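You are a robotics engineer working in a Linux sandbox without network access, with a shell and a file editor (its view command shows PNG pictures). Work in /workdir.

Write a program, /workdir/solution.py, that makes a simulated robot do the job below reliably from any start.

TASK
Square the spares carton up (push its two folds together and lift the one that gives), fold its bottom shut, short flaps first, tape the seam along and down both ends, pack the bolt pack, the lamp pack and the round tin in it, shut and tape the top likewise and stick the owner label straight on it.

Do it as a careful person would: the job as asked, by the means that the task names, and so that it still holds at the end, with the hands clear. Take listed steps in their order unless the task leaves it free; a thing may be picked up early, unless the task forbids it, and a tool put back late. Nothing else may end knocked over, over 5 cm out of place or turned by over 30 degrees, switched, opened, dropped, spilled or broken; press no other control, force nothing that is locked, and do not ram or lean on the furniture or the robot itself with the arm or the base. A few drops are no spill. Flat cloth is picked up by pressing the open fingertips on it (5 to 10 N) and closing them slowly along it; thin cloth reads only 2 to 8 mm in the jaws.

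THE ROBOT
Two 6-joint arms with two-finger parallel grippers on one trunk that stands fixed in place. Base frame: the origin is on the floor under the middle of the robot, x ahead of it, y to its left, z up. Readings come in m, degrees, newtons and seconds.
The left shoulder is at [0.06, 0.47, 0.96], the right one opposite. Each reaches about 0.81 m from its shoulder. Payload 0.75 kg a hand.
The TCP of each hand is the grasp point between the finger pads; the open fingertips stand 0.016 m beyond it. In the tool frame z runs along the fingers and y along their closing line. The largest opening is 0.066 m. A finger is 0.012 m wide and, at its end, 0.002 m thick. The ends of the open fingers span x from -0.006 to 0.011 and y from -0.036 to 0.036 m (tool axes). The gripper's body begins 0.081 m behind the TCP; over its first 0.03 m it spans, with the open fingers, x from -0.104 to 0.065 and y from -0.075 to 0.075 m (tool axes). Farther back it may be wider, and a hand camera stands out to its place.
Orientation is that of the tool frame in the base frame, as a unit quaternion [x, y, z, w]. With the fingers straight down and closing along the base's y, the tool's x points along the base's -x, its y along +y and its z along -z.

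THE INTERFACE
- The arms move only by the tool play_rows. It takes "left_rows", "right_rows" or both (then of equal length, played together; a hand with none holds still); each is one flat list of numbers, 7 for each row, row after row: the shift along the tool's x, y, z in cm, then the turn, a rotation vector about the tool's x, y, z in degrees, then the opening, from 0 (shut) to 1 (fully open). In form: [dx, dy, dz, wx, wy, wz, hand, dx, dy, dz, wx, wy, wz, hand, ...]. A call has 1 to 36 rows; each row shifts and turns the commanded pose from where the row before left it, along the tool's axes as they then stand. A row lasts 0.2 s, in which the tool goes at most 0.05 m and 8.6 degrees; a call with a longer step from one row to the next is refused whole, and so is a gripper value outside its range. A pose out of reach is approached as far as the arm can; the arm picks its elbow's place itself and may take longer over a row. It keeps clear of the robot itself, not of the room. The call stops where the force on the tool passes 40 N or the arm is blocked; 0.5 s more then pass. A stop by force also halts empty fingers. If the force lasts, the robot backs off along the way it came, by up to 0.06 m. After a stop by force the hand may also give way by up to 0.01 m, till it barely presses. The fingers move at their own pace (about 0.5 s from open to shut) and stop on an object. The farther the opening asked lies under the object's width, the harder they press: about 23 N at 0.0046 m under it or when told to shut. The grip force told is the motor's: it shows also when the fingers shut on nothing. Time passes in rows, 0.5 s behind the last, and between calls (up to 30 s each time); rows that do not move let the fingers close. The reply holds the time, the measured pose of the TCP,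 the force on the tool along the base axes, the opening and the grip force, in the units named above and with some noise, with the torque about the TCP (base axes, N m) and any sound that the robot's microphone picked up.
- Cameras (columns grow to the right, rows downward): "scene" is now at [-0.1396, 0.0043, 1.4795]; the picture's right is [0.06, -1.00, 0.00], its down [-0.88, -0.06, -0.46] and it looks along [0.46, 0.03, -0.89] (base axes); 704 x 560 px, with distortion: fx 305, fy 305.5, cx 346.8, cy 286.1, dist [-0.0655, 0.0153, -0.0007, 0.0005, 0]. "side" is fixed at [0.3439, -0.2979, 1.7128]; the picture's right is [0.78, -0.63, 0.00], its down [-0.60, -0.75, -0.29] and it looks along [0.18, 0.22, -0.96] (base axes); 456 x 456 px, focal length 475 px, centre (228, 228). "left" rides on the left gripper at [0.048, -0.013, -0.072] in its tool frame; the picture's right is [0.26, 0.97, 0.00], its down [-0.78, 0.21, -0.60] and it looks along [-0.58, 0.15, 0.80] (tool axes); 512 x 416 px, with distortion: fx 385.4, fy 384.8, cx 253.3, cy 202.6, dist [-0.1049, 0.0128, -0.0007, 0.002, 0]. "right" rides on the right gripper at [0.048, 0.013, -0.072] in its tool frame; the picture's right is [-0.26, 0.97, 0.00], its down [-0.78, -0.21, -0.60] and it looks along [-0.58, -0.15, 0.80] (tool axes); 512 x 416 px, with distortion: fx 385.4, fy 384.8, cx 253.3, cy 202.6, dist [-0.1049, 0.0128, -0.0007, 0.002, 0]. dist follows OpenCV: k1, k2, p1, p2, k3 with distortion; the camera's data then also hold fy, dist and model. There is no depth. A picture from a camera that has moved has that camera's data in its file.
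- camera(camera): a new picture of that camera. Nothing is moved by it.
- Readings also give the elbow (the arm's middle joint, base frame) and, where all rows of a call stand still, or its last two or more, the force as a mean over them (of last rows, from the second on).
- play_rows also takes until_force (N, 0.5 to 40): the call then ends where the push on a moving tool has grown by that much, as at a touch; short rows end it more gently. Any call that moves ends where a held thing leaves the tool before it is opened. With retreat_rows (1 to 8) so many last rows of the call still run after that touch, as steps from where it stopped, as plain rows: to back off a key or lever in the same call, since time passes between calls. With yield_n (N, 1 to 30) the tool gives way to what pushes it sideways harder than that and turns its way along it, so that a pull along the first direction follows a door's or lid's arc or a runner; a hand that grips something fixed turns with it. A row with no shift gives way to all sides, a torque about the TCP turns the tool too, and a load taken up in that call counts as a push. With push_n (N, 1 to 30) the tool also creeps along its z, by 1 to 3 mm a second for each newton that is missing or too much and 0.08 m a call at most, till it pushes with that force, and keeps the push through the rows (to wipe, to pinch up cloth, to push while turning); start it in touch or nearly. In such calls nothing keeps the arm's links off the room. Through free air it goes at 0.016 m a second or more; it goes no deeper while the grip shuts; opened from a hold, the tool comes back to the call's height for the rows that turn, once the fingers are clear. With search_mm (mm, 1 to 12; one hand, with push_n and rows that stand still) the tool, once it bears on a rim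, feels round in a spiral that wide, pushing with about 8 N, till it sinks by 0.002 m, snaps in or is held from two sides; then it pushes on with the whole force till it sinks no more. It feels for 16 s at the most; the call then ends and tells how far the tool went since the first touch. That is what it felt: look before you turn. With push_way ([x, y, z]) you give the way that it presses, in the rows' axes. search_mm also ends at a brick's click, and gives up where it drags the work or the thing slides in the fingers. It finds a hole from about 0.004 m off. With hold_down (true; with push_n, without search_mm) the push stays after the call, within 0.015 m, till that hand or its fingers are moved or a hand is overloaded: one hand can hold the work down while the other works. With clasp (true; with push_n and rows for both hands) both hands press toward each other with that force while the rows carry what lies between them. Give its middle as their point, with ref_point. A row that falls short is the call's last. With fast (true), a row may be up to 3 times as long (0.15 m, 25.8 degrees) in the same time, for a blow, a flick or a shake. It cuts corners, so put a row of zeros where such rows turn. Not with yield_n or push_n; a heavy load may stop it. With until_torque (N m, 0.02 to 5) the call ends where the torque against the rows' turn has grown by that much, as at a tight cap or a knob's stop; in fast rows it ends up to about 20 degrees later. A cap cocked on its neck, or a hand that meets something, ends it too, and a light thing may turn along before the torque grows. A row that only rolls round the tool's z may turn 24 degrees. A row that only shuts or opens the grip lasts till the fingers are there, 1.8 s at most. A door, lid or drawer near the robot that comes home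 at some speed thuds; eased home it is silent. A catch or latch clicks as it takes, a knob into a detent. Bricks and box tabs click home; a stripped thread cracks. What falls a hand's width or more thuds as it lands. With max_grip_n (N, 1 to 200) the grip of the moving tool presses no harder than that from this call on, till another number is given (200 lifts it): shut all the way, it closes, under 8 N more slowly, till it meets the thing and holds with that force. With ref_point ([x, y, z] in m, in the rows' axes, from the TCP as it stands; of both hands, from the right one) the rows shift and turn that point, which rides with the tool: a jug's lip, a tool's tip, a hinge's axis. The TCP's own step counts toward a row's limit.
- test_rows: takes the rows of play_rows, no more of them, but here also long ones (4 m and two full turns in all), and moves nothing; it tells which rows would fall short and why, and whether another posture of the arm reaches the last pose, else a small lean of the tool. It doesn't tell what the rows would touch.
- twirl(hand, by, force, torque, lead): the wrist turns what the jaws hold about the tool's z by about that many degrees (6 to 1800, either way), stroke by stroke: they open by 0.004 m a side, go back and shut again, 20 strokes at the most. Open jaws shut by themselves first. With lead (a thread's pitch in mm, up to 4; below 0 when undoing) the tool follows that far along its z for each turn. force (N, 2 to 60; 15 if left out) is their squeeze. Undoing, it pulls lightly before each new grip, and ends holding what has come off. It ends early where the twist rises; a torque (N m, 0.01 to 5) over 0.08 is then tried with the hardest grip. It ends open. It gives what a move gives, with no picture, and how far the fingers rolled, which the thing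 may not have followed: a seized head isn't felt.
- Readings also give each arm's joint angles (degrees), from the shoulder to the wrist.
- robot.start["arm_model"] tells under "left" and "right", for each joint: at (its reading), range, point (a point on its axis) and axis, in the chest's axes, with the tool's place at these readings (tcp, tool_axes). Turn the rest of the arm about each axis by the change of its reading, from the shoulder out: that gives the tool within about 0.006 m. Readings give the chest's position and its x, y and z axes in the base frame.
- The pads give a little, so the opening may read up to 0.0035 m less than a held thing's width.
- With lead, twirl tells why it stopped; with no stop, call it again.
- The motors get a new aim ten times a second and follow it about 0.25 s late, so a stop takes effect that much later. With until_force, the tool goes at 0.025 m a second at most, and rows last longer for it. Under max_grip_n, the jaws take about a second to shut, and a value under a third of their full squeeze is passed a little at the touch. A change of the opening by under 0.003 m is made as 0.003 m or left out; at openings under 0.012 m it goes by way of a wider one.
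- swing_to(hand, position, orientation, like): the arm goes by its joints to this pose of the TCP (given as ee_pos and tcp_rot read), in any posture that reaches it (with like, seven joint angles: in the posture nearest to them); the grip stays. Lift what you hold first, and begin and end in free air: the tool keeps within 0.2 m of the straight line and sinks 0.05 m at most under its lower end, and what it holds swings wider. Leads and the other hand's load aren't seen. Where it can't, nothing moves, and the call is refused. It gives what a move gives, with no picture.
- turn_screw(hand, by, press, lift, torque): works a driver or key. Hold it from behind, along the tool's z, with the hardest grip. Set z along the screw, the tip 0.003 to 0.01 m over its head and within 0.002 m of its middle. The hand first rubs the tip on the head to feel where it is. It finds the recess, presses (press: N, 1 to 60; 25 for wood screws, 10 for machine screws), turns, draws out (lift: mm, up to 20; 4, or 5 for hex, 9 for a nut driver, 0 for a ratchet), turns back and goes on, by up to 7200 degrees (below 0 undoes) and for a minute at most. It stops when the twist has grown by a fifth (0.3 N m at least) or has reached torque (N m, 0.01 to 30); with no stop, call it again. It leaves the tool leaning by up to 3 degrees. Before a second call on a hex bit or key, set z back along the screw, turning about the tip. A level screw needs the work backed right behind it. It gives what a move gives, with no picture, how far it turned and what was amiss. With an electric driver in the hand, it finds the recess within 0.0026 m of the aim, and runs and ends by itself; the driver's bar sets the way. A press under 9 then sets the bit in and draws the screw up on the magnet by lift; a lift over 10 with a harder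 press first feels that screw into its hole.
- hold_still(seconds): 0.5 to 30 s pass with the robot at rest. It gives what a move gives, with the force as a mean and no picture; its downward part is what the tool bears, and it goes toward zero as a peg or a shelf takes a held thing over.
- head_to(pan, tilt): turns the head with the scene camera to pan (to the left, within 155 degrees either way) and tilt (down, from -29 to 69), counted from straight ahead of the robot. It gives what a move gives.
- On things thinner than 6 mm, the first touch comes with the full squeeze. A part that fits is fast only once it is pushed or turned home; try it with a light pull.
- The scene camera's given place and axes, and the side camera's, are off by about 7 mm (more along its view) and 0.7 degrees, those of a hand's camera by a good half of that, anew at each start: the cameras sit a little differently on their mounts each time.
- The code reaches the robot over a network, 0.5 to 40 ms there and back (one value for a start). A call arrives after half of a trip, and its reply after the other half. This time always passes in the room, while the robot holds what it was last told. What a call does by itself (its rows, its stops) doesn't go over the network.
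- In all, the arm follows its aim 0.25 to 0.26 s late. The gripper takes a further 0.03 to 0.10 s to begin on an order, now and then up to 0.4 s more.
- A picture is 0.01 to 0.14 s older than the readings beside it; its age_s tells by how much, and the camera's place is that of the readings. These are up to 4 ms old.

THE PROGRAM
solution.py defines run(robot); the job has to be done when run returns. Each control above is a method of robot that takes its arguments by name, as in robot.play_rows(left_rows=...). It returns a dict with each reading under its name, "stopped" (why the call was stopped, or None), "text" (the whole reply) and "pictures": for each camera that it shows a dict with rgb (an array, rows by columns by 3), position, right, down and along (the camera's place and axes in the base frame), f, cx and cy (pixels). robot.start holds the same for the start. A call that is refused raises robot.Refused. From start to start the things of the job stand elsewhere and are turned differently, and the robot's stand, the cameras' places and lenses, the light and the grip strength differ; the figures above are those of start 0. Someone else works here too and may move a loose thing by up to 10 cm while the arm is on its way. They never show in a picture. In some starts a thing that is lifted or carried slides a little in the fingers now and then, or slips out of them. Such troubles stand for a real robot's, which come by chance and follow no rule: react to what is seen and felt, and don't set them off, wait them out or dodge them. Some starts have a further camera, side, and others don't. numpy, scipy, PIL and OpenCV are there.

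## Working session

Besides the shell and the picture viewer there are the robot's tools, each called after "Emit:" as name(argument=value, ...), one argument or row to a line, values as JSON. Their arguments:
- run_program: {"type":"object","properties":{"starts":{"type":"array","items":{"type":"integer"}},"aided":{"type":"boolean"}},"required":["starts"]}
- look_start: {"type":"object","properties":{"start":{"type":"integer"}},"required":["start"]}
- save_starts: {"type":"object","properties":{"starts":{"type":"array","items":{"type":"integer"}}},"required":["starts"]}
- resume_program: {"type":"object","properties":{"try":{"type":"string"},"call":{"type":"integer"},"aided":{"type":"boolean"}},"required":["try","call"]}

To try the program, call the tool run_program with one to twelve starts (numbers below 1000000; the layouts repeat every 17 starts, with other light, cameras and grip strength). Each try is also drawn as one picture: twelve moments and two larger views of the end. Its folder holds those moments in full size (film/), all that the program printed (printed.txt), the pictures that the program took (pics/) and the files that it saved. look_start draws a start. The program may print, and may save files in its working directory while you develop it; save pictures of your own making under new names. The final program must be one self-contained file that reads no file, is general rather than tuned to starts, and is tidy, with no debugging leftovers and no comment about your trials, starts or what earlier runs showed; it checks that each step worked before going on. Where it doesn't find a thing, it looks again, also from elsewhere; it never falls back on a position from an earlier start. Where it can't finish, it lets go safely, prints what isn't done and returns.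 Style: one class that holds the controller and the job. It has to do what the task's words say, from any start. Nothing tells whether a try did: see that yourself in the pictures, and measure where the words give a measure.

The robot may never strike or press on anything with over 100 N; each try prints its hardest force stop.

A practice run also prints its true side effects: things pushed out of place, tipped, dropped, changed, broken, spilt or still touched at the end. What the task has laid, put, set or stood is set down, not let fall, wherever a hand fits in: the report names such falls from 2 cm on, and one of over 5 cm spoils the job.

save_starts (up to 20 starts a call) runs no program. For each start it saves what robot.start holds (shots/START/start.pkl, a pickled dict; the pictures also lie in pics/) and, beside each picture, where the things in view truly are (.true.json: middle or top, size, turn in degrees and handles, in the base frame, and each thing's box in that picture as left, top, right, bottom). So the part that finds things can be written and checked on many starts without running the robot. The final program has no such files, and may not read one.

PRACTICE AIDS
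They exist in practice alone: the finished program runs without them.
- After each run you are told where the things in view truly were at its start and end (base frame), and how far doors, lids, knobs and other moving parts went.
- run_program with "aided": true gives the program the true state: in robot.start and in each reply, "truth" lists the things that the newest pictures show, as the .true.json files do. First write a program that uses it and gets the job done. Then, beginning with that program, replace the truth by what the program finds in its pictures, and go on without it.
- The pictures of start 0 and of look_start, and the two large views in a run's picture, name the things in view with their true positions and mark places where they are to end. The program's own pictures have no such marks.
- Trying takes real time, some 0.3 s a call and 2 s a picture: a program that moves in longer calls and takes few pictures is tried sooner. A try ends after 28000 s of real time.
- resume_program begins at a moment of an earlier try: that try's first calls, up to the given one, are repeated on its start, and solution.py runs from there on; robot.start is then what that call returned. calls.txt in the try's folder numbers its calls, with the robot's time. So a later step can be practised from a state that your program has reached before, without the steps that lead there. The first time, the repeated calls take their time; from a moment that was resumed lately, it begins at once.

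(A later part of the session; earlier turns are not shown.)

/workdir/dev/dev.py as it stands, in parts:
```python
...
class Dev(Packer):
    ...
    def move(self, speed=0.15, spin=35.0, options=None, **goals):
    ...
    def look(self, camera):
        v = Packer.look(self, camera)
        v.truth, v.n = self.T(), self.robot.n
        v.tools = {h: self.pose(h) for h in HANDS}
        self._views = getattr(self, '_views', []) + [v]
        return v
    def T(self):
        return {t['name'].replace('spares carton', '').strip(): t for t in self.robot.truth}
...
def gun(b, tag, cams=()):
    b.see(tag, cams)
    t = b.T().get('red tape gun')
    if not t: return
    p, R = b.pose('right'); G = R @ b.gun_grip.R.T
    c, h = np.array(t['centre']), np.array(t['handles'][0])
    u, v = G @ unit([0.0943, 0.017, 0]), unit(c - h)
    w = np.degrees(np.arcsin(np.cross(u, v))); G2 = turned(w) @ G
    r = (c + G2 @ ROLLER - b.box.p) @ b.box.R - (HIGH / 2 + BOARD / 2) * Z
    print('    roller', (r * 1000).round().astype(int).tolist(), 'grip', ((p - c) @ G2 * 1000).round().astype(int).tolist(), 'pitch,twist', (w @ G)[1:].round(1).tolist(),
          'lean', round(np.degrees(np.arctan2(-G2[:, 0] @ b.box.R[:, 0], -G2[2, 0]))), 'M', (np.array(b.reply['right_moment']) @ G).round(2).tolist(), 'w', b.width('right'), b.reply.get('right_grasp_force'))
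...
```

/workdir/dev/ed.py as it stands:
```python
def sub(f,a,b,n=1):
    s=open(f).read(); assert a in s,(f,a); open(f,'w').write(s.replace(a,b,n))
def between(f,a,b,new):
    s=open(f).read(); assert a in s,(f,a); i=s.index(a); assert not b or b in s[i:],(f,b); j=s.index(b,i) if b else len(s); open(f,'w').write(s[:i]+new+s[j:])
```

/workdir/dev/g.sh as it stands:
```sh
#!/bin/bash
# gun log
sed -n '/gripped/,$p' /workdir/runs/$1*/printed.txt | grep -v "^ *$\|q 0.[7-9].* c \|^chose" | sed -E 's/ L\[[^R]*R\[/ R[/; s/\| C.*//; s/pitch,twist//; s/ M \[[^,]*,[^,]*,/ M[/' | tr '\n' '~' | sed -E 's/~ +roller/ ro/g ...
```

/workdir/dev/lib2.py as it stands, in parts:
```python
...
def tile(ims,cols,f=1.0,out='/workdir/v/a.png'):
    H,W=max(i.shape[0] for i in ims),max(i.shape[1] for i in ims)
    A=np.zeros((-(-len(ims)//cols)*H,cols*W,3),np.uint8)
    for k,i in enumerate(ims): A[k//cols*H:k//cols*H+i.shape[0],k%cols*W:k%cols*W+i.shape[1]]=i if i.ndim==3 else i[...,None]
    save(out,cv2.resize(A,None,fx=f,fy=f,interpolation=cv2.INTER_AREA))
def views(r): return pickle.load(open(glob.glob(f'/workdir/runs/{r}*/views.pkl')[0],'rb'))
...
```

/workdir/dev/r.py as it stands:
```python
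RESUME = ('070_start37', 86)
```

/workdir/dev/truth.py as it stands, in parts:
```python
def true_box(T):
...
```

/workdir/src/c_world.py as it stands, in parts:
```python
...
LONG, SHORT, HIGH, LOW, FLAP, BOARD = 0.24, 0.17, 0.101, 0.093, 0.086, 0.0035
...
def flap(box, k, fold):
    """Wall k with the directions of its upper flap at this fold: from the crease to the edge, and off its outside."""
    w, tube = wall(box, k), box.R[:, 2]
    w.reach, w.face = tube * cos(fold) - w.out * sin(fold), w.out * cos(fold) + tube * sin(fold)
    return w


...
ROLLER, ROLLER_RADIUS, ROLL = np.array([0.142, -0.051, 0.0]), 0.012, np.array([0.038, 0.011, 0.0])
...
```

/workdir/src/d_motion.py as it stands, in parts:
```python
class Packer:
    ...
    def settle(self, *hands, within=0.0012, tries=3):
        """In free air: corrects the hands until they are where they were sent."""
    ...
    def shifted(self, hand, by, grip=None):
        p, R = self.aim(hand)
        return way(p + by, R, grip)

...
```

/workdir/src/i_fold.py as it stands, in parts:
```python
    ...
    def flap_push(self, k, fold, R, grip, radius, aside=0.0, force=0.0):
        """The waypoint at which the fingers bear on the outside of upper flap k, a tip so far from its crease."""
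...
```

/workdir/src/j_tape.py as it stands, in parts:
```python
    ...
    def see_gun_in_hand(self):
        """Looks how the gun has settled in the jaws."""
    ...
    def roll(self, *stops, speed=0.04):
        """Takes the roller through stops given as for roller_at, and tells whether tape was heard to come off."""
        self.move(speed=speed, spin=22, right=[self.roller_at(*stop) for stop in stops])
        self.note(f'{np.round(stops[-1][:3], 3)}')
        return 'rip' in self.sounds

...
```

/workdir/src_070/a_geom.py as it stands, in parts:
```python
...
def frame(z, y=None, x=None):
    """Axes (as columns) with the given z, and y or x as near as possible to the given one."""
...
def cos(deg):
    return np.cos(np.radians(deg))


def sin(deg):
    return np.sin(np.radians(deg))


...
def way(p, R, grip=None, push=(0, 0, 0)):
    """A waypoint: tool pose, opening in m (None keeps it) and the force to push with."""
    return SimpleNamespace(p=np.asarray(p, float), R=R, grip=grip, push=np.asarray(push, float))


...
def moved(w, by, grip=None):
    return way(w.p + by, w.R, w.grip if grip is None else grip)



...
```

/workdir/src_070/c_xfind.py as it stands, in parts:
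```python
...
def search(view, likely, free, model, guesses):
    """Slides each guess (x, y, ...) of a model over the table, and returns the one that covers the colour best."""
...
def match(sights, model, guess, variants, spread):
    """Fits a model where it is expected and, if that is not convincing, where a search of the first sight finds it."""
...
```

```bash
cd /workdir && python3 - <<'E'
import re,numpy as np
for r,t,n in (('070_start37',13,14),('071_start37',40,16),('070_start34',6,12),('070_start43',4,12)):
    L=open(f'runs/{r}/printed.txt').read().split('\n'); k=0; out=[]
    for a,l in zip(L,L[1:]):
        m=re.search(r'pitch,twist \[(.*?), (.*?)\] lean (\S+) M \[(.*?), (.*?), (.*?)\] w (\S+) (\S+)',l)
        if m and re.match(r'#\d+ (\[|in hand)',a) and k<n:
            v=list(map(float,m.groups())); k+=1
            out.append(f"{v[2]:.0f}:{v[3]*np.sin(np.radians(t))-v[5]*np.cos(np.radians(t)):.2f}/{v[1]:.1f}/{v[6]*1000:.1f}")
    print(r,' '.join(out))
E
python3 - <<'E'
exec(open('/workdir/dev/lib2.py').read())
V=views('071_start37'); print([(v.n,v.camera) for v in V])
v=[v for v in V if v.n in(121,122)][0]
import cv2
im=cv2.resize(v.rgb[150:330,330:560],None,fx=4,fy=4,interpolation=cv2.INTER_CUBIC)
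w=[v for v in V if v.camera=='right'][1]
tile([im,cv2.resize(w.rgb,None,fx=1.7,fy=1.7)],2,.75)
E
```

```text
070_start37 11:0.16/-0.8/21.8 10:0.16/-0.6/21.8 13:-0.00/1.7/22.1 -13:0.54/-0.7/21.8 -13:0.42/-1.2/21.8 14:0.16/-1.1/21.8 53:0.34/-1.5/21.8 51:0.80/-5.0/22.8 47:0.61/-7.5/23.2 40:0.46/-7.5/23.3 35:0.47/-7.1/23.3 13:0.19/-7.4/23.3 12:0.18/-0.1/21.8 10:0.14/-0.4/21.8
071_start37 24:0.12/-0.3/21.8 10:0.11/-0.6/21.8 14:-0.26/2.6/22.4 -19:0.63/-6.0/23.2 -20:0.41/-7.6/23.6 8:0.11/-5.9/23.2 49:0.19/-5.8/23.2 49:0.42/-6.9/23.6 49:0.61/-7.1/23.5 49:0.60/-7.6/23.8 47:0.73/-9.4/24.5 44:0.41/-9.7/24.4 37:0.34/-9.7/24.4 32:0.37/-9.7/24.4 28:0.33/-9.2/24.4 23:0.32/-9.6/24.4
070_start34 13:0.15/0.3/21.8 10:0.16/0.2/21.8 12:0.01/0.9/21.8 -13:0.45/0.1/21.8 -12:0.47/-0.0/21.8 14:0.06/-1.0/21.8 54:0.28/-0.7/21.8 53:0.72/-3.7/22.3 50:0.78/-4.6/22.4 43:0.66/-4.3/22.4 38:0.61/-4.6/22.4 16:-0.00/-4.8/22.4
070_start43 13:0.12/1.2/21.7 11:0.17/0.8/21.7 13:-0.12/2.3/21.7 -12:0.50/0.8/21.7 -11:0.46/0.4/21.7 15:0.25/0.2/21.7 55:0.33/-0.3/21.7 55:0.86/-1.2/21.8 51:0.73/-3.0/22.1 44:0.71/-2.6/22.2 39:0.73/-3.2/22.2 17:0.25/-3.3/22.2
[(87, 'scene'), (89, 'scene'), (112, 'right'), (114, 'right'), (116, 'scene'), (121, 'scene'), (148, 'scene'), (149, 'scene'), (151, 'right')]
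```

View /workdir/v/a.png

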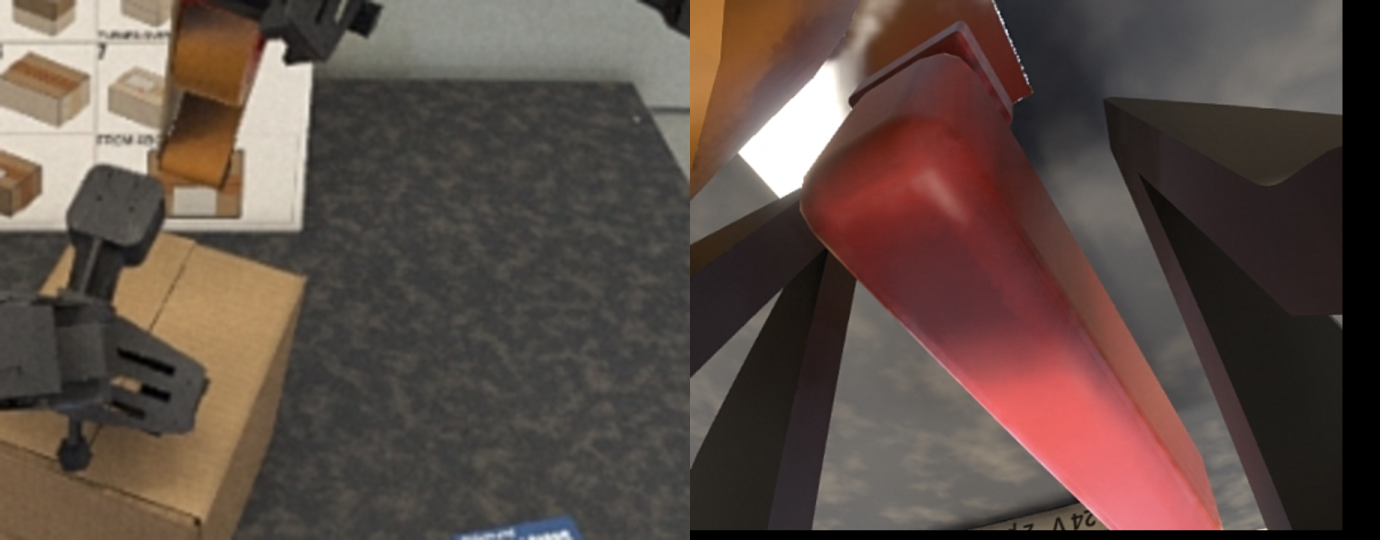

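```bash
cd /workdir && cat > dev/x.py <<'E'
def main(b):
    b.see_gun_in_hand()
    r, far = ROLLER_RADIUS, -LONG / 2 - BOARD - ROLLER_RADIUS
    b.roll((far - 0.02, -0.005, 16), (far - 0.015, -0.058, 10), speed=0.1)
    b.settle('right')
    for F in (4, 5, 6, 7, 8, 9):
        print('F', F)
        if b.roll((far, -0.058, 10, (F, 0)), (far, -0.05, 11, (F, 0))) or b.roll((far, -0.035, 13, (F, 0))): break
        b.roll((far - .008, -0.035, 13), (far - .008, -0.058, 10))
    b.roll((far, -0.014, 15, (F, 0)), (far, -0.002, 12, (2, 0)))
    b.roll((far + 0.006, r + 0.01, 6, (0, 1)), (far + 0.027, r + 0.008, 5), (far + 0.032, r, 5, (0.5, -6)))
    b.roll((-0.035, r, 5, (0.5, -7)))
    w = flap(b.box, 3, -42)
    rest = b.flap_push(3, 90, frame(w.along * sin(-20) - w.reach * cos(-20), y=w.face), 0.0, 0.03, 0.02)
    b.move(speed=0.08, left=[b.shifted('left', 0.015 * Z), moved(rest, 0.015 * Z), rest, way(rest.p, rest.R, push=-12 * Z)])
    near = -far
    b.roll((near - 0.042, r, 8, (0.5, -7)), (near - 0.02, r, 15, (0, -4)), speed=0.05)
    b.roll((near, r, 35), (near + 0.007, 0.002, 55), (near + 0.007, -0.009, 55))
    for F in (4, 5, 6, 7, 8, 9):
        print('F', F)
        if b.roll((near, -0.012, 55, (-F, 0))): break
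    b.roll((near, -0.03, 55, (-F, 0)), speed=0.03)
    b.roll((near, -0.053, 52, (-F, 0)), speed=0.03)
    for lean in (45, 40, 35, 30):
        b.roll((near + 4e-4 * max(0, 42 - lean), -0.057, lean, (-4, 0)))
        if 'snap' in b.sounds: break
    b.roll((near + 0.04, -0.057, 33), (near + 0.05, 0.04, 20), speed=0.08)
    b.look('scene')
QUIET = True
E
echo "RESUME = ('071_start37', 120)" > dev/r.py; ./mk dev/x.py dev/r.py; sed -i "s#sed -n '/gripped/,\$p'#sed -n \"/\${2:-gripped}/,\\\\\$p\"#" dev/g.sh; cat dev/g.sh; sed -n 1,5p runs/071_start37/calls.txt; grep -n "^12[0-2] " runs/071_start37/calls.txt
```

```text
#!/bin/bash
# gun log
sed -n "/${2:-gripped}/,\$p" /workdir/runs/$1*/printed.txt | grep -v "^ *$\|q 0.[7-9].* c \|^chose" | sed -E 's/ L\[[^R]*R\[/ R[/; s/\| C.*//; s/pitch,twist//; s/ M \[[^,]*,[^,]*,/ M[/' | tr '\n' '~' | sed -E 's/~ +roller/ ro/g; s/~/\n/g; s/  +/ /g; s/, / /g' | cut -c1-170
1 1.1 s head_to
2 4.6 s play_rows
3 4.7 s camera
4 10.2 s play_rows
5 10.2 s camera
120:120 231.2 s play_rows
121:121 231.2 s camera
122:122 233.5 s play_rows
```

Emit:
resume_program(
  try="071_start37",
  call=120,
  aided=true,
)

```text
start 37: the program ran to its end; ended at 293 s after 42 calls; force stops 0; side effects: spares carton back bottom is still touched; spares tape gun is still touched; picture: runs/072_start37/film.png
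truly, at the start (base frame, m): spares carton middle [0.495, 0.05, 0.722], turned -90.0 degrees; bolt pack middle [0.435, 0.268, 0.737], turned -21.0 degrees; spares carton inside top [0.45, 0.05, 0.808], turned -90.0 degrees; lamp pack middle [0.35, -0.357, 0.74], turned -79.0 degrees; round tin middle [0.387, 0.455, 0.735], turned 65.0 degrees; owner label middle [0.535, 0.265, 0.795], turned -90.0 degrees; spares carton back bottom flap middle [0.401, -0.12, 0.732], turned to 0.0 degrees (shut 90.0, open 0.0); spares carton front bottom flap middle [0.401, 0.05, 0.722], turned to 0.0 degrees (shut 90.0, open 0.0); spares carton left bottom flap middle [0.405, 0.085, 0.729], turned to 0.0 degrees (shut 90.0, open 0.0); label feeder middle [0.561, 0.265, 0.757], turned -90.0 degrees; spares carton back wall middle [0.495, -0.12, 0.732], turned to 178.0 degrees (shut 90.0, open 0.0); spares carton left wall middle [0.495, 0.085, 0.729], turned to 2.0 degrees (shut 90.0, open 0.0); spares carton back top flap middle [0.589, -0.12, 0.732], turned to 0.0 degrees (shut 90.0, open 0.0); spares carton left top flap middle [0.585, 0.085, 0.729], turned to 0.0 degrees (shut 90.0, open 0.0); spares carton front top flap middle [0.589, 0.05, 0.722], turned to 0.0 degrees (shut 90.0, open 0.0)
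truly, at the end (base frame, m): spares carton middle [0.312, -0.088, 0.856], turned -24.0 degrees; bolt pack middle [0.435, 0.268, 0.737], turned -21.0 degrees; spares carton inside top [0.348, -0.009, 0.901], turned -24.0 degrees; lamp pack middle [0.35, -0.357, 0.74], turned -79.0 degrees; round tin middle [0.387, 0.455, 0.735], turned 65.0 degrees; owner label middle [0.535, 0.265, 0.795], turned -90.0 degrees; spares carton back bottom flap middle [0.371, 0.029, 0.907], turned to 90.3 degrees (shut 90.0, open 0.0); spares carton right bottom flap middle [0.423, -0.04, 0.902], turned to 91.5 degrees (shut 90.0, open 0.0); spares carton back wall middle [0.389, 0.068, 0.856], turned to 92.3 degrees (shut 90.0, open 0.0); red tape gun middle [0.264, 0.013, 1.079], turned -3.0 degrees; spares carton front bottom flap middle [0.324, -0.061, 0.939], turned to 42.8 degrees (shut 90.0, open 0.0); spares carton left bottom flap middle [0.278, 0.021, 0.9], turned to 94.6 degrees (shut 90.0, open 0.0); spares carton back top flap middle [0.388, 0.067, 0.763], turned to 1.4 degrees (shut 90.0, open 0.0); spares carton left wall middle [0.239, 0.04, 0.856], turned to 87.7 degrees (shut 90.0, open 0.0); spares carton front top flap middle [0.313, -0.088, 0.763], turned to 0.6 degrees (shut 90.0, open 0.0); spares carton left top flap middle [0.238, 0.04, 0.767], turned to -1.2 degrees (shut 90.0, open 0.0)
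truly, parts that move: spares carton back bottom flap turns from 90 (shut) to 0 (open) degrees: 0 at the start, -0.4 to 90.4 on the way, 90.3 at the end; spares carton front bottom flap turns from 90 (shut) to 0 (open) degrees: 0 at the start, -0.2 to 90.4 on the way, 42.8 at the end; spares carton left bottom flap turns from 90 (shut) to 0 (open) degrees: 0 at the start, 0 to 115.9 on the way, 94.6 at the end; spares carton back wall turns from 90 (shut) to 0 (open) degrees: 178 at the start, 90.1 to 178 on the way, 92.3 at the end; spares carton left wall turns from 90 (shut) to 0 (open) degrees: 2 at the start, 2 to 89.9 on the way, 87.7 at the end; spares carton back top flap turns from 90 (shut) to 0 (open) degrees: 0 at the start, -1.2 to 6.1 on the way, 1.4 at the end; spares carton left top flap turns from 90 (shut) to 0 (open) degrees: 0 at the start, -1.2 to 0 on the way, -1.2 at the end; spares carton front top flap turns from 90 (shut) to 0 (open) degrees: 0 at the start, -1.7 to 3.3 on the way, 0.6 at the end
```

```bash
cd /workdir && dev/g.sh 072 "in hand" | head -70
```

```text
 gun in hand [-47.3 -17. -9.2 40.2] q 0.77
#121 in hand R[526 -89 1136]e[0 0 6]F[3 2 -7]w22 ro [-162 -15 38] grip [-52 -21 -13] [-0.9 -0.3] lean 24 M[ -0.25] w 0.0218 17.9
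#122 [-0.151 -0.058 10. ] R[566 -107 1045]e[1 -4 2]F[1 2 0]w22 ro [-156 10 -61] grip [-53 -19 -13] [-1.1 -0.4] lean 10 M[ -0.2] w 0.0218 18.2
F 4
#125 [-0.136 -0.05 11. ] R[546 -95 1048]e[-1 1 -3]F[12 4 -6]w22 ro [-138 6 -58] grip [-53 -19 -13] [-0.8 2.0] lean 11 M[ 0.55] w 0.0222 19.0
#126 [-0.136 -0.035 13. ] R[538 -91 1063]e[-3 3 -3]F[10 2 -6]w22 ro [-139 5 -43] grip [-53 -19 -13] [-0.2 2.5] lean 14 M[ 0.47] w 0.0223 19.5
#127 [-0.144 -0.058 10. ] R[556 -98 1045]e[-3 2 2]F[-10 -3 -5]w22 ro [-141 -9 -62] grip [-53 -20 -14] [3.8 -0.9] lean 9 M[ -0.19] w 0.0218 17.7
F 5
#128 [-0.136 -0.05 11. ] R[542 -89 1051]e[-6 7 0]F[17 6 -4]w23 ro [-138 -11 -56] grip [-54 -19 -14] [3.5 4.0] lean 13 M[ 0.54] w 0.0228 20.5
#129 [-0.136 -0.035 13. ] R[535 -87 1065]e[-7 7 -1]F[14 3 -4]w23 ro [-138 -11 -42] grip [-54 -19 -14] [3.8 4.0] lean 15 M[ 0.39] w 0.0228 21.3
#130 [-0.144 -0.058 10. ] R[557 -99 1045]e[-1 2 2]F[-10 -5 -5]w22 ro [-145 -14 -64] grip [-55 -19 -15] [5.3 -0.2] lean 10 M[ -0.01] w 0.0218 17.7
F 6
#131 [-0.136 -0.05 11. ] R[541 -88 1048]e[-7 8 -3]F[15 4 -4]w23 ro [-139 -18 -61] grip [-56 -18 -14] [5.3 5.5] lean 14 M[ 0.58] w 0.023 20.6
#132 [-0.136 -0.035 13. ] R[534 -86 1060]e[-8 7 -5]F[12 2 -5]w23 ro [-138 -17 -48] grip [-55 -18 -14] [5.6 5.5] lean 16 M[ 0.54] w 0.0232 20.3
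#133 [-0.144 -0.058 10. ] R[557 -97 1045]e[-2 3 1]F[-8 -4 -5]w22 ro [-145 -22 -65] grip [-57 -19 -14] [7.1 -0.1] lean 10 M[ -0.07] w 0.0218 18.9
F 7
#134 [-0.136 -0.05 11. ] R[540 -88 1046]e[-8 8 -5]F[18 5 -4]w23 ro [-139 -21 -65] grip [-57 -18 -15] [6.9 6.0] lean 14 M[ 0.55] w 0.0232 20.3
#135 [-0.136 -0.035 13. ] R[535 -87 1055]e[-7 6 -11]F[8 -1 -8]w23 ro [-141 -19 -56] grip [-58 -18 -15] [6.8 6.2] lean 16 M[ 0.58] w 0.0232 21.3
#136 [-0.144 -0.058 10. ] R[558 -100 1044]e[0 0 1]F[-11 -6 -6]w22 ro [-148 -22 -68] grip [-59 -19 -15] [7.9 0.4] lean 10 M[ -0.12] w 0.0218 18.3
F 8
#137 [-0.136 -0.05 11. ] R[541 -88 1045]e[-7 8 -6]F[18 4 -6]w23 ro [-141 -22 -68] grip [-60 -18 -15] [7.0 6.6] lean 14 M[ 0.81] w 0.0234 20.8
#138 [-0.136 -0.035 13. ] R[533 -86 1062]e[-8 8 -3]F[17 4 -4]w23 ro [-139 -25 -50] grip [-61 -19 -14] [7.1 6.2] lean 16 M[ 0.71] w 0.0233 21.4
#139 [-0.144 -0.058 10. ] R[557 -99 1043]e[-1 2 0]F[-12 -6 -6]w22 ro [-148 -24 -71] grip [-61 -19 -15] [8.0 0.3] lean 10 M[ -0.03] w 0.0218 18.3
F 9
#140 [-0.136 -0.05 11. ] R[539 -90 1042]e[-8 6 -9]F[18 1 -8]w24 ro [-139 -21 -74] grip [-63 -18 -14] [7.4 6.6] lean 14 M[ 0.95] w 0.0235 20.4
#141 [-0.136 -0.035 13. ] R[532 -88 1057]e[-9 6 -9]F[14 -1 -9]w23 ro [-139 -20 -58] grip [-63 -19 -14] [7.5 6.2] lean 16 M[ 0.94] w 0.0234 21.5
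#142 [-0.144 -0.058 10. ] R[556 -99 1043]e[-3 1 0]F[-12 -4 -6]w22 ro [-148 -21 -75] grip [-64 -19 -15] [7.5 0.5] lean 11 M[ -0.06] w 0.0218 18.0
#143 [-0.136 -0.002 12. ] R[540 -90 1101]e[-4 5 2]F[-11 -7 -9]w22 ro [-138 -25 -18] grip [-66 -19 -15] [7.5 1.8] lean 13 M[ 0.21] w 0.0223 18.9
#144 [-0.104 0.012 5. ] R[546 -104 1103]e[10 -13 -9]F[11 1 -1]w23 ro [-139 -13 -18] grip [-68 -18 -16] [8.9 4.2] lean 10 M[ 0.49] w 0.0227 19.9
 #145 heard: rip
#145 [-0.035 0.012 5. ] R[505 -95 1095]e[31 -30 -17]F[21 3 -2]w27 ro [-138 2 -22] grip [-69 -22 -16] [7.7 12.1] lean 20 M[ 1.59] w 0.0272 20.7
#147 [0.116 0.012 15. ] R[311 0 1116]e[7 -5 4]F[6 5 2]w26 ro [47 -2 3] grip [-73 -23 -16] [2.6 11.7] lean 28 M[ 0.45] w 0.0259 20.9
 #148 heard: snap
#148 [0.143 -0.009 55. ] R[167 62 1048]e[-1 1 12]F[0 1 5]w22 ro [100 -16 12] grip [-76 -23 -16] [5.0 5.0] lean 62 M[ 0.57] w 0.0224 20.7
F 4
#149 [0.136 -0.012 55. ] R[194 53 1046]e[19 -6 13]F[0 11 0]w23 ro [71 -17 12] grip [-75 -23 -17] [6.9 5.0] lean 62 M[ 0.07] w 0.0226 20.5
F 5
#150 [0.136 -0.012 55. ] R[195 51 1046]e[20 -8 13]F[-2 3 -3]w22 ro [69 -18 13] grip [-75 -22 -17] [7.9 5.4] lean 63 M[ -0.07] w 0.0224 20.8
F 6
#151 [0.136 -0.012 55. ] R[199 50 1046]e[25 -9 13]F[-1 4 -2]w22 ro [63 -17 13] grip [-76 -22 -17] [8.0 5.6] lean 63 M[ -0.03] w 0.0224 21.3
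F 7
#152 [0.136 -0.012 55. ] R[203 48 1045]e[28 -11 12]F[-1 7 -1]w22 ro [59 -17 12] grip [-76 -22 -17] [8.4 5.2] lean 63 M[ -0.19] w 0.0223 21.0
F 8
#153 [0.136 -0.012 55. ] R[207 46 1045]e[32 -13 12]F[-1 1 -3]w22 ro [54 -16 12] grip [-76 -22 -17] [9.0 4.7] lean 63 M[ -0.1] w 0.0223 21.0
F 9
#154 [0.136 -0.012 55. ] R[212 45 1044]e[38 -14 11]F[-1 7 -1]w22 ro [49 -16 11] grip [-76 -22 -18] [9.3 4.4] lean 63 M[ -0.04] w 0.0222 20.7
#155 [0.136 -0.03 55. ] R[215 48 1030]e[40 -11 15]F[-1 2 7]w23 ro [40 -23 11] grip [-75 -22 -18] [9.9 5.8] lean 67 M[ 1.05] w 0.0227 20.9
#156 [0.136 -0.053 52. ] R[213 51 1019]e[32 -6 20]F[-3 8 9]w26 ro [36 -28 11] grip [-75 -23 -18] [8.6 10.0] lean 70 M[ 1.61] w 0.0257 21.0
#157 [0.136 -0.057 45. ] R[220 44 1039]e[22 -5 29]F[1 9 6]w28 ro [39 -29 11] grip [-75 -25 -18] [7.9 12.5] lean 64 M[ 1.81] w 0.0277 21.8
#158 [0.136 -0.057 40. ] R[229 39 1052]e[18 -5 33]F[-1 4 8]w29 ro [38 -29 13] grip [-75 -25 -18] [7.4 13.8] lean 60 M[ 1.81] w 0.0286 20.6
#159 [0.138 -0.057 35. ] R[237 34 1062]e[14 -5 35]F[-2 0 8]w30 ro [39 -31 11] grip [-75 -25 -18] [7.7 14.1] lean 56 M[ 1.98] w 0.0295 20.9
#160 [0.14 -0.057 30. ] R[250 27 1074]e[14 -6 41]F[-3 2 10]w30 ro [34 -32 13] grip [-75 -26 -18] [7.1 15.5] lean 52 M[ 1.95] w 0.0304 21.1
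#161 [0.186 0.04 20. ] R[225 39 1141]e[1 0 3]F[0 1 -9]w22 ro [174 -18 20] grip [-72 -23 -19] [6.7 -1.0] lean 19 M[ -0.19] w 0.0218 21.4
```

```bash
cd /workdir && cat > dev/x.py <<'E'
def main(b):
    b.see_gun_in_hand()
    r, far = ROLLER_RADIUS, -LONG / 2 - BOARD - ROLLER_RADIUS
    b.roll((far - 0.02, -0.005, 16), (far - 0.015, -0.058, 8), speed=0.1)
    b.settle('right')
    F = 8
    b.roll((far, -0.058, 6, (F, 0)), (far, -0.045, 7, (F, 0)))
    b.roll((far, -0.03, 8, (F, 0)))
    b.roll((far, -0.012, 9, (F, 0)))
    b.roll((far - .012, -0.002, 8), (far - 0.006, r + 0.014, 4), (far + 0.027, r + 0.012, 0), (far + 0.032, r, 0, (0.5, -6)))
    b.roll((-0.035, r, 0, (0.5, -7)))
    w = flap(b.box, 3, -42)
    rest = b.flap_push(3, 90, frame(w.along * sin(-20) - w.reach * cos(-20), y=w.face), 0.0, 0.03, 0.02)
    b.move(speed=0.08, left=[b.shifted('left', 0.015 * Z), moved(rest, 0.015 * Z), rest, way(rest.p, rest.R, push=-12 * Z)])
    near = -far
    b.roll((near - 0.042, r, 4, (0.5, -7)), (near - 0.02, r, 12, (0, -4)), speed=0.05)
    b.roll((near, r, 35), (near + 0.007, 0.002, 55), (near + 0.007, -0.009, 55))
    b.roll((near, -0.012, 57, (-F, 0)))
    b.roll((near, -0.03, 57, (-F, 0)), speed=0.03)
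    b.roll((near, -0.053, 55, (-F, 0)), speed=0.03)
    for lean in (48, 43, 38, 33):
        b.roll((near + 4e-4 * max(0, 42 - lean), -0.057, lean, (-4, 0)))
        if 'snap' in b.sounds: break
    b.roll((near + 0.04, -0.057, 33), (near + 0.05, 0.04, 20), speed=0.08)
    b.look('scene')
QUIET = True
E
./mk dev/x.py dev/r.py; python3 - <<'E'
exec(open('/workdir/dev/ed.py').read())
sub('/workdir/dev/dev.py',"""    r = (c + G2 @ ROLLER - b.box.p) @ b.box.R - (HIGH / 2 + BOARD / 2) * Z
""","""    box = true_box(b.T()) or b.box
    r = (c + G2 @ ROLLER - box.p) @ box.R - (HIGH / 2 + BOARD / 2) * Z
""")
E
./mk dev/x.py dev/r.py
```

```text
(no output)
```

Emit:
resume_program(
  try="071_start37",
  call=120,
  aided=true,
)

```text
start 37: the program ran to its end; ended at 268 s after 22 calls; force stops 0; side effects: spares carton back bottom is still touched; spares tape gun is still touched; picture: runs/073_start37/film.png
truly, at the start (base frame, m): spares carton middle [0.495, 0.05, 0.722], turned -90.0 degrees; bolt pack middle [0.435, 0.268, 0.737], turned -21.0 degrees; spares carton inside top [0.45, 0.05, 0.808], turned -90.0 degrees; lamp pack middle [0.35, -0.357, 0.74], turned -79.0 degrees; round tin middle [0.387, 0.455, 0.735], turned 65.0 degrees; owner label middle [0.535, 0.265, 0.795], turned -90.0 degrees; spares carton back bottom flap middle [0.401, -0.12, 0.732], turned to 0.0 degrees (shut 90.0, open 0.0); spares carton front bottom flap middle [0.401, 0.05, 0.722], turned to 0.0 degrees (shut 90.0, open 0.0); spares carton left bottom flap middle [0.405, 0.085, 0.729], turned to 0.0 degrees (shut 90.0, open 0.0); label feeder middle [0.561, 0.265, 0.757], turned -90.0 degrees; spares carton back wall middle [0.495, -0.12,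 0.732], turned to 178.0 degrees (shut 90.0, open 0.0); spares carton left wall middle [0.495, 0.085, 0.729], turned to 2.0 degrees (shut 90.0, open 0.0); spares carton back top flap middle [0.589, -0.12, 0.732], turned to 0.0 degrees (shut 90.0, open 0.0); spares carton left top flap middle [0.585, 0.085, 0.729], turned to 0.0 degrees (shut 90.0, open 0.0); spares carton front top flap middle [0.589, 0.05, 0.722], turned to 0.0 degrees (shut 90.0, open 0.0)
truly, at the end (base frame, m): spares carton middle [0.396, -0.142, 0.856], turned -23.0 degrees; bolt pack middle [0.435, 0.268, 0.737], turned -21.0 degrees; spares carton inside top [0.431, -0.062, 0.901], turned -23.0 degrees; lamp pack middle [0.35, -0.357, 0.74], turned -79.0 degrees; round tin middle [0.387, 0.455, 0.735], turned 65.0 degrees; owner label middle [0.535, 0.265, 0.795], turned -90.0 degrees; spares carton back bottom flap middle [0.442, -0.019, 0.907], turned to 90.3 degrees (shut 90.0, open 0.0); spares carton back wall middle [0.459, 0.021, 0.856], turned to 87.9 degrees (shut 90.0, open 0.0); spares carton left bottom flap middle [0.356, -0.028, 0.9], turned to 94.7 degrees (shut 90.0, open 0.0); red tape gun middle [0.247, 0.017, 1.089], turned 8.0 degrees; spares carton front bottom flap middle [0.41, -0.11, 0.933], turned to 53.5 degrees (shut 90.0, open 0.0); spares carton left wall middle [0.316, -0.013, 0.856], turned to 92.1 degrees (shut 90.0, open 0.0); spares carton right bottom flap middle [0.499, -0.093, 0.903], turned to 90.0 degrees (shut 90.0, open 0.0); spares carton right wall middle [0.54, -0.108, 0.856], turned to 92.1 degrees (shut 90.0, open 0.0); spares carton left top flap middle [0.315, -0.012, 0.766], turned to -1.2 degrees (shut 90.0, open 0.0); spares carton front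 top flap middle [0.397, -0.141, 0.763], turned to 0.8 degrees (shut 90.0, open 0.0)
truly, parts that move: spares carton back bottom flap turns from 90 (shut) to 0 (open) degrees: 0 at the start, 0 to 90.3 on the way, 90.3 at the end; spares carton front bottom flap turns from 90 (shut) to 0 (open) degrees: 0 at the start, 0 to 90.4 on the way, 53.5 at the end; spares carton left bottom flap turns from 90 (shut) to 0 (open) degrees: 0 at the start, 0 to 94.8 on the way, 94.7 at the end; spares carton back wall turns from 90 (shut) to 0 (open) degrees: 178 at the start, 87.8 to 178 on the way, 87.9 at the end; spares carton left wall turns from 90 (shut) to 0 (open) degrees: 2 at the start, 2 to 92.2 on the way, 92.1 at the end; spares carton back top flap turns from 90 (shut) to 0 (open) degrees: 0 at the start, 0 to 0 on the way, 0 at the end; spares carton left top flap turns from 90 (shut) to 0 (open) degrees: 0 at the start, -1.2 to 0 on the way, -1.2 at the end; spares carton front top flap turns from 90 (shut) to 0 (open) degrees: 0 at the start, -0.6 to 0.8 on the way, 0.8 at the end
```

```bash
cd /workdir && dev/g.sh 073 "in hand" | head -70; grep -o "| C.*" runs/073*/printed.txt | uniq | head
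```

```text
 gun in hand [-46.8 -17.1 -9.1 40.3] q 0.78
#121 in hand R[526 -89 1136]e[0 0 6]F[3 2 -7]w22 ro [-160 -19 38] grip [-52 -21 -13] [-0.9 -0.3] lean 24 M[ -0.25] w 0.0218 17.9
#122 [-0.151 -0.058 8. ] R[572 -111 1044]e[1 -5 2]F[-12 -5 -7]w22 ro [-155 7 -61] grip [-53 -20 -13] [-1.1 -0.3] lean 8 M[ -0.08] w 0.0218 18.2
#126 [-0.136 -0.045 7. ] R[545 -87 1050]e[-15 14 -5]F[6 -2 -10]w24 ro [-138 -2 -55] grip [-53 -19 -13] [-1.6 9.4] lean 13 M[ 0.71] w 0.0244 21.0
 #127 heard: rip
#127 [-0.136 -0.03 8. ] R[542 -86 1067]e[-15 14 -3]F[6 -2 -10]w24 ro [-137 0 -39] grip [-53 -20 -13] [-1.9 9.1] lean 14 M[ 0.73] w 0.0244 21.4
 #128 heard: rip
#128 [-0.136 -0.012 9. ] R[539 -84 1086]e[-15 15 -2]F[6 -2 -9]w24 ro [-138 -3 -20] grip [-54 -20 -13] [-1.7 9.2] lean 15 M[ 0.67] w 0.0244 21.1
#129 [-0.104 0.012 0. ] R[552 -102 1118]e[-1 -4 8]F[9 4 10]w22 ro [-104 -25 12] grip [-55 -19 -16] [7.9 -0.6] lean 0 M[ -0.38] w 0.0218 18.7
#130 [-0.035 0.012 0. ] R[489 -73 1118]e[0 -2 8]F[9 3 9]w22 ro [-34 -23 12] grip [-55 -19 -16] [7.5 -0.8] lean -1 M[ -0.31] w 0.0218 17.8
 #132 heard: snap
#132 [0.116 0.012 12. ] R[315 -1 1119]e[2 -2 6]F[5 6 6]w22 ro [110 -24 12] grip [-54 -20 -14] [7.0 -0.5] lean 12 M[ -0.04] w 0.0218 18.3
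#133 [0.143 -0.009 55. ] R[166 61 1036]e[-3 0 0]F[1 1 -1]w22 ro [140 -22 -12] grip [-55 -22 -13] [7.6 -0.8] lean 54 M[ -0.36] w 0.022 17.9
#134 [0.136 -0.012 57. ] R[185 57 1027]e[14 -3 -1]F[-3 3 -1]w25 ro [134 -5 -36] grip [-57 -21 -15] [3.7 -10.2] lean 48 M[ -1.12] w 0.0247 20.8
#135 [0.136 -0.03 57. ] R[185 55 1009]e[14 -5 -1]F[-5 4 -1]w25 ro [135 -3 -53] grip [-55 -21 -14] [3.5 -10.3] lean 48 M[ -1.11] w 0.0247 21.5
#136 [0.136 -0.053 55. ] R[188 53 992]e[12 -5 1]F[-7 5 1]w25 ro [135 -1 -72] grip [-56 -21 -14] [2.9 -10.5] lean 47 M[ -0.53] w 0.0247 20.7
#137 [0.136 -0.057 48. ] R[195 50 1007]e[4 -2 4]F[-3 11 -5]w24 ro [148 -7 -72] grip [-56 -21 -14] [3.3 -10.1] lean 40 M[ -0.12] w 0.0245 21.0
#138 [0.136 -0.057 43. ] R[207 46 1015]e[3 -1 3]F[-4 12 -5]w24 ro [154 -9 -72] grip [-55 -20 -14] [3.6 -9.4] lean 36 M[ -0.24] w 0.0244 21.7
#139 [0.137 -0.057 38. ] R[213 43 1026]e[-3 1 4]F[-5 12 -3]w24 ro [166 -8 -69] grip [-55 -20 -14] [3.4 -9.6] lean 30 M[ -0.33] w 0.0244 21.0
#140 [0.139 -0.057 33. ] R[219 38 1033]e[-9 2 5]F[-7 12 -4]w24 ro [176 -9 -67] grip [-54 -20 -15] [3.9 -9.6] lean 25 M[ -0.47] w 0.0244 21.1
#141 [0.186 0.04 20. ] R[221 38 1139]e[-3 -1 1]F[0 0 -9]w24 ro [218 -12 32] grip [-54 -21 -15] [5.0 -8.3] lean 12 M[ -0.15] w 0.0239 21.4
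| C[422 -57 856] h157 r-0 t0 s92 bb90 fb90 lb95 rb91
| C[421 -58 856] h157 r-0 t0 s92 bb90 fb53 lb95 rb90
| C[422 -58 856] h157 r-0 t0 s92 bb90 fb53 lb95 rb90
| C[423 -58 856] h157 r0 t0 s91 bb90 fb56 lb95 rb90
| C[424 -59 856] h157 r-0 t0 s90 bb90 fb58 lb95 rb90
| C[428 -60 856] h157 r-0 t0 s88 bb90 fb60 lb95 rb90
| C[428 -60 856] h157 r-0 t0 s88 bb90 fb61 lb95 rb90
| C[428 -60 856] h157 r-0 t0 s88 bb90 fb64 lb95 rb90
| C[428 -61 856] h157 r-0 t0 s88 bb90 fb54 lb95 rb90
```

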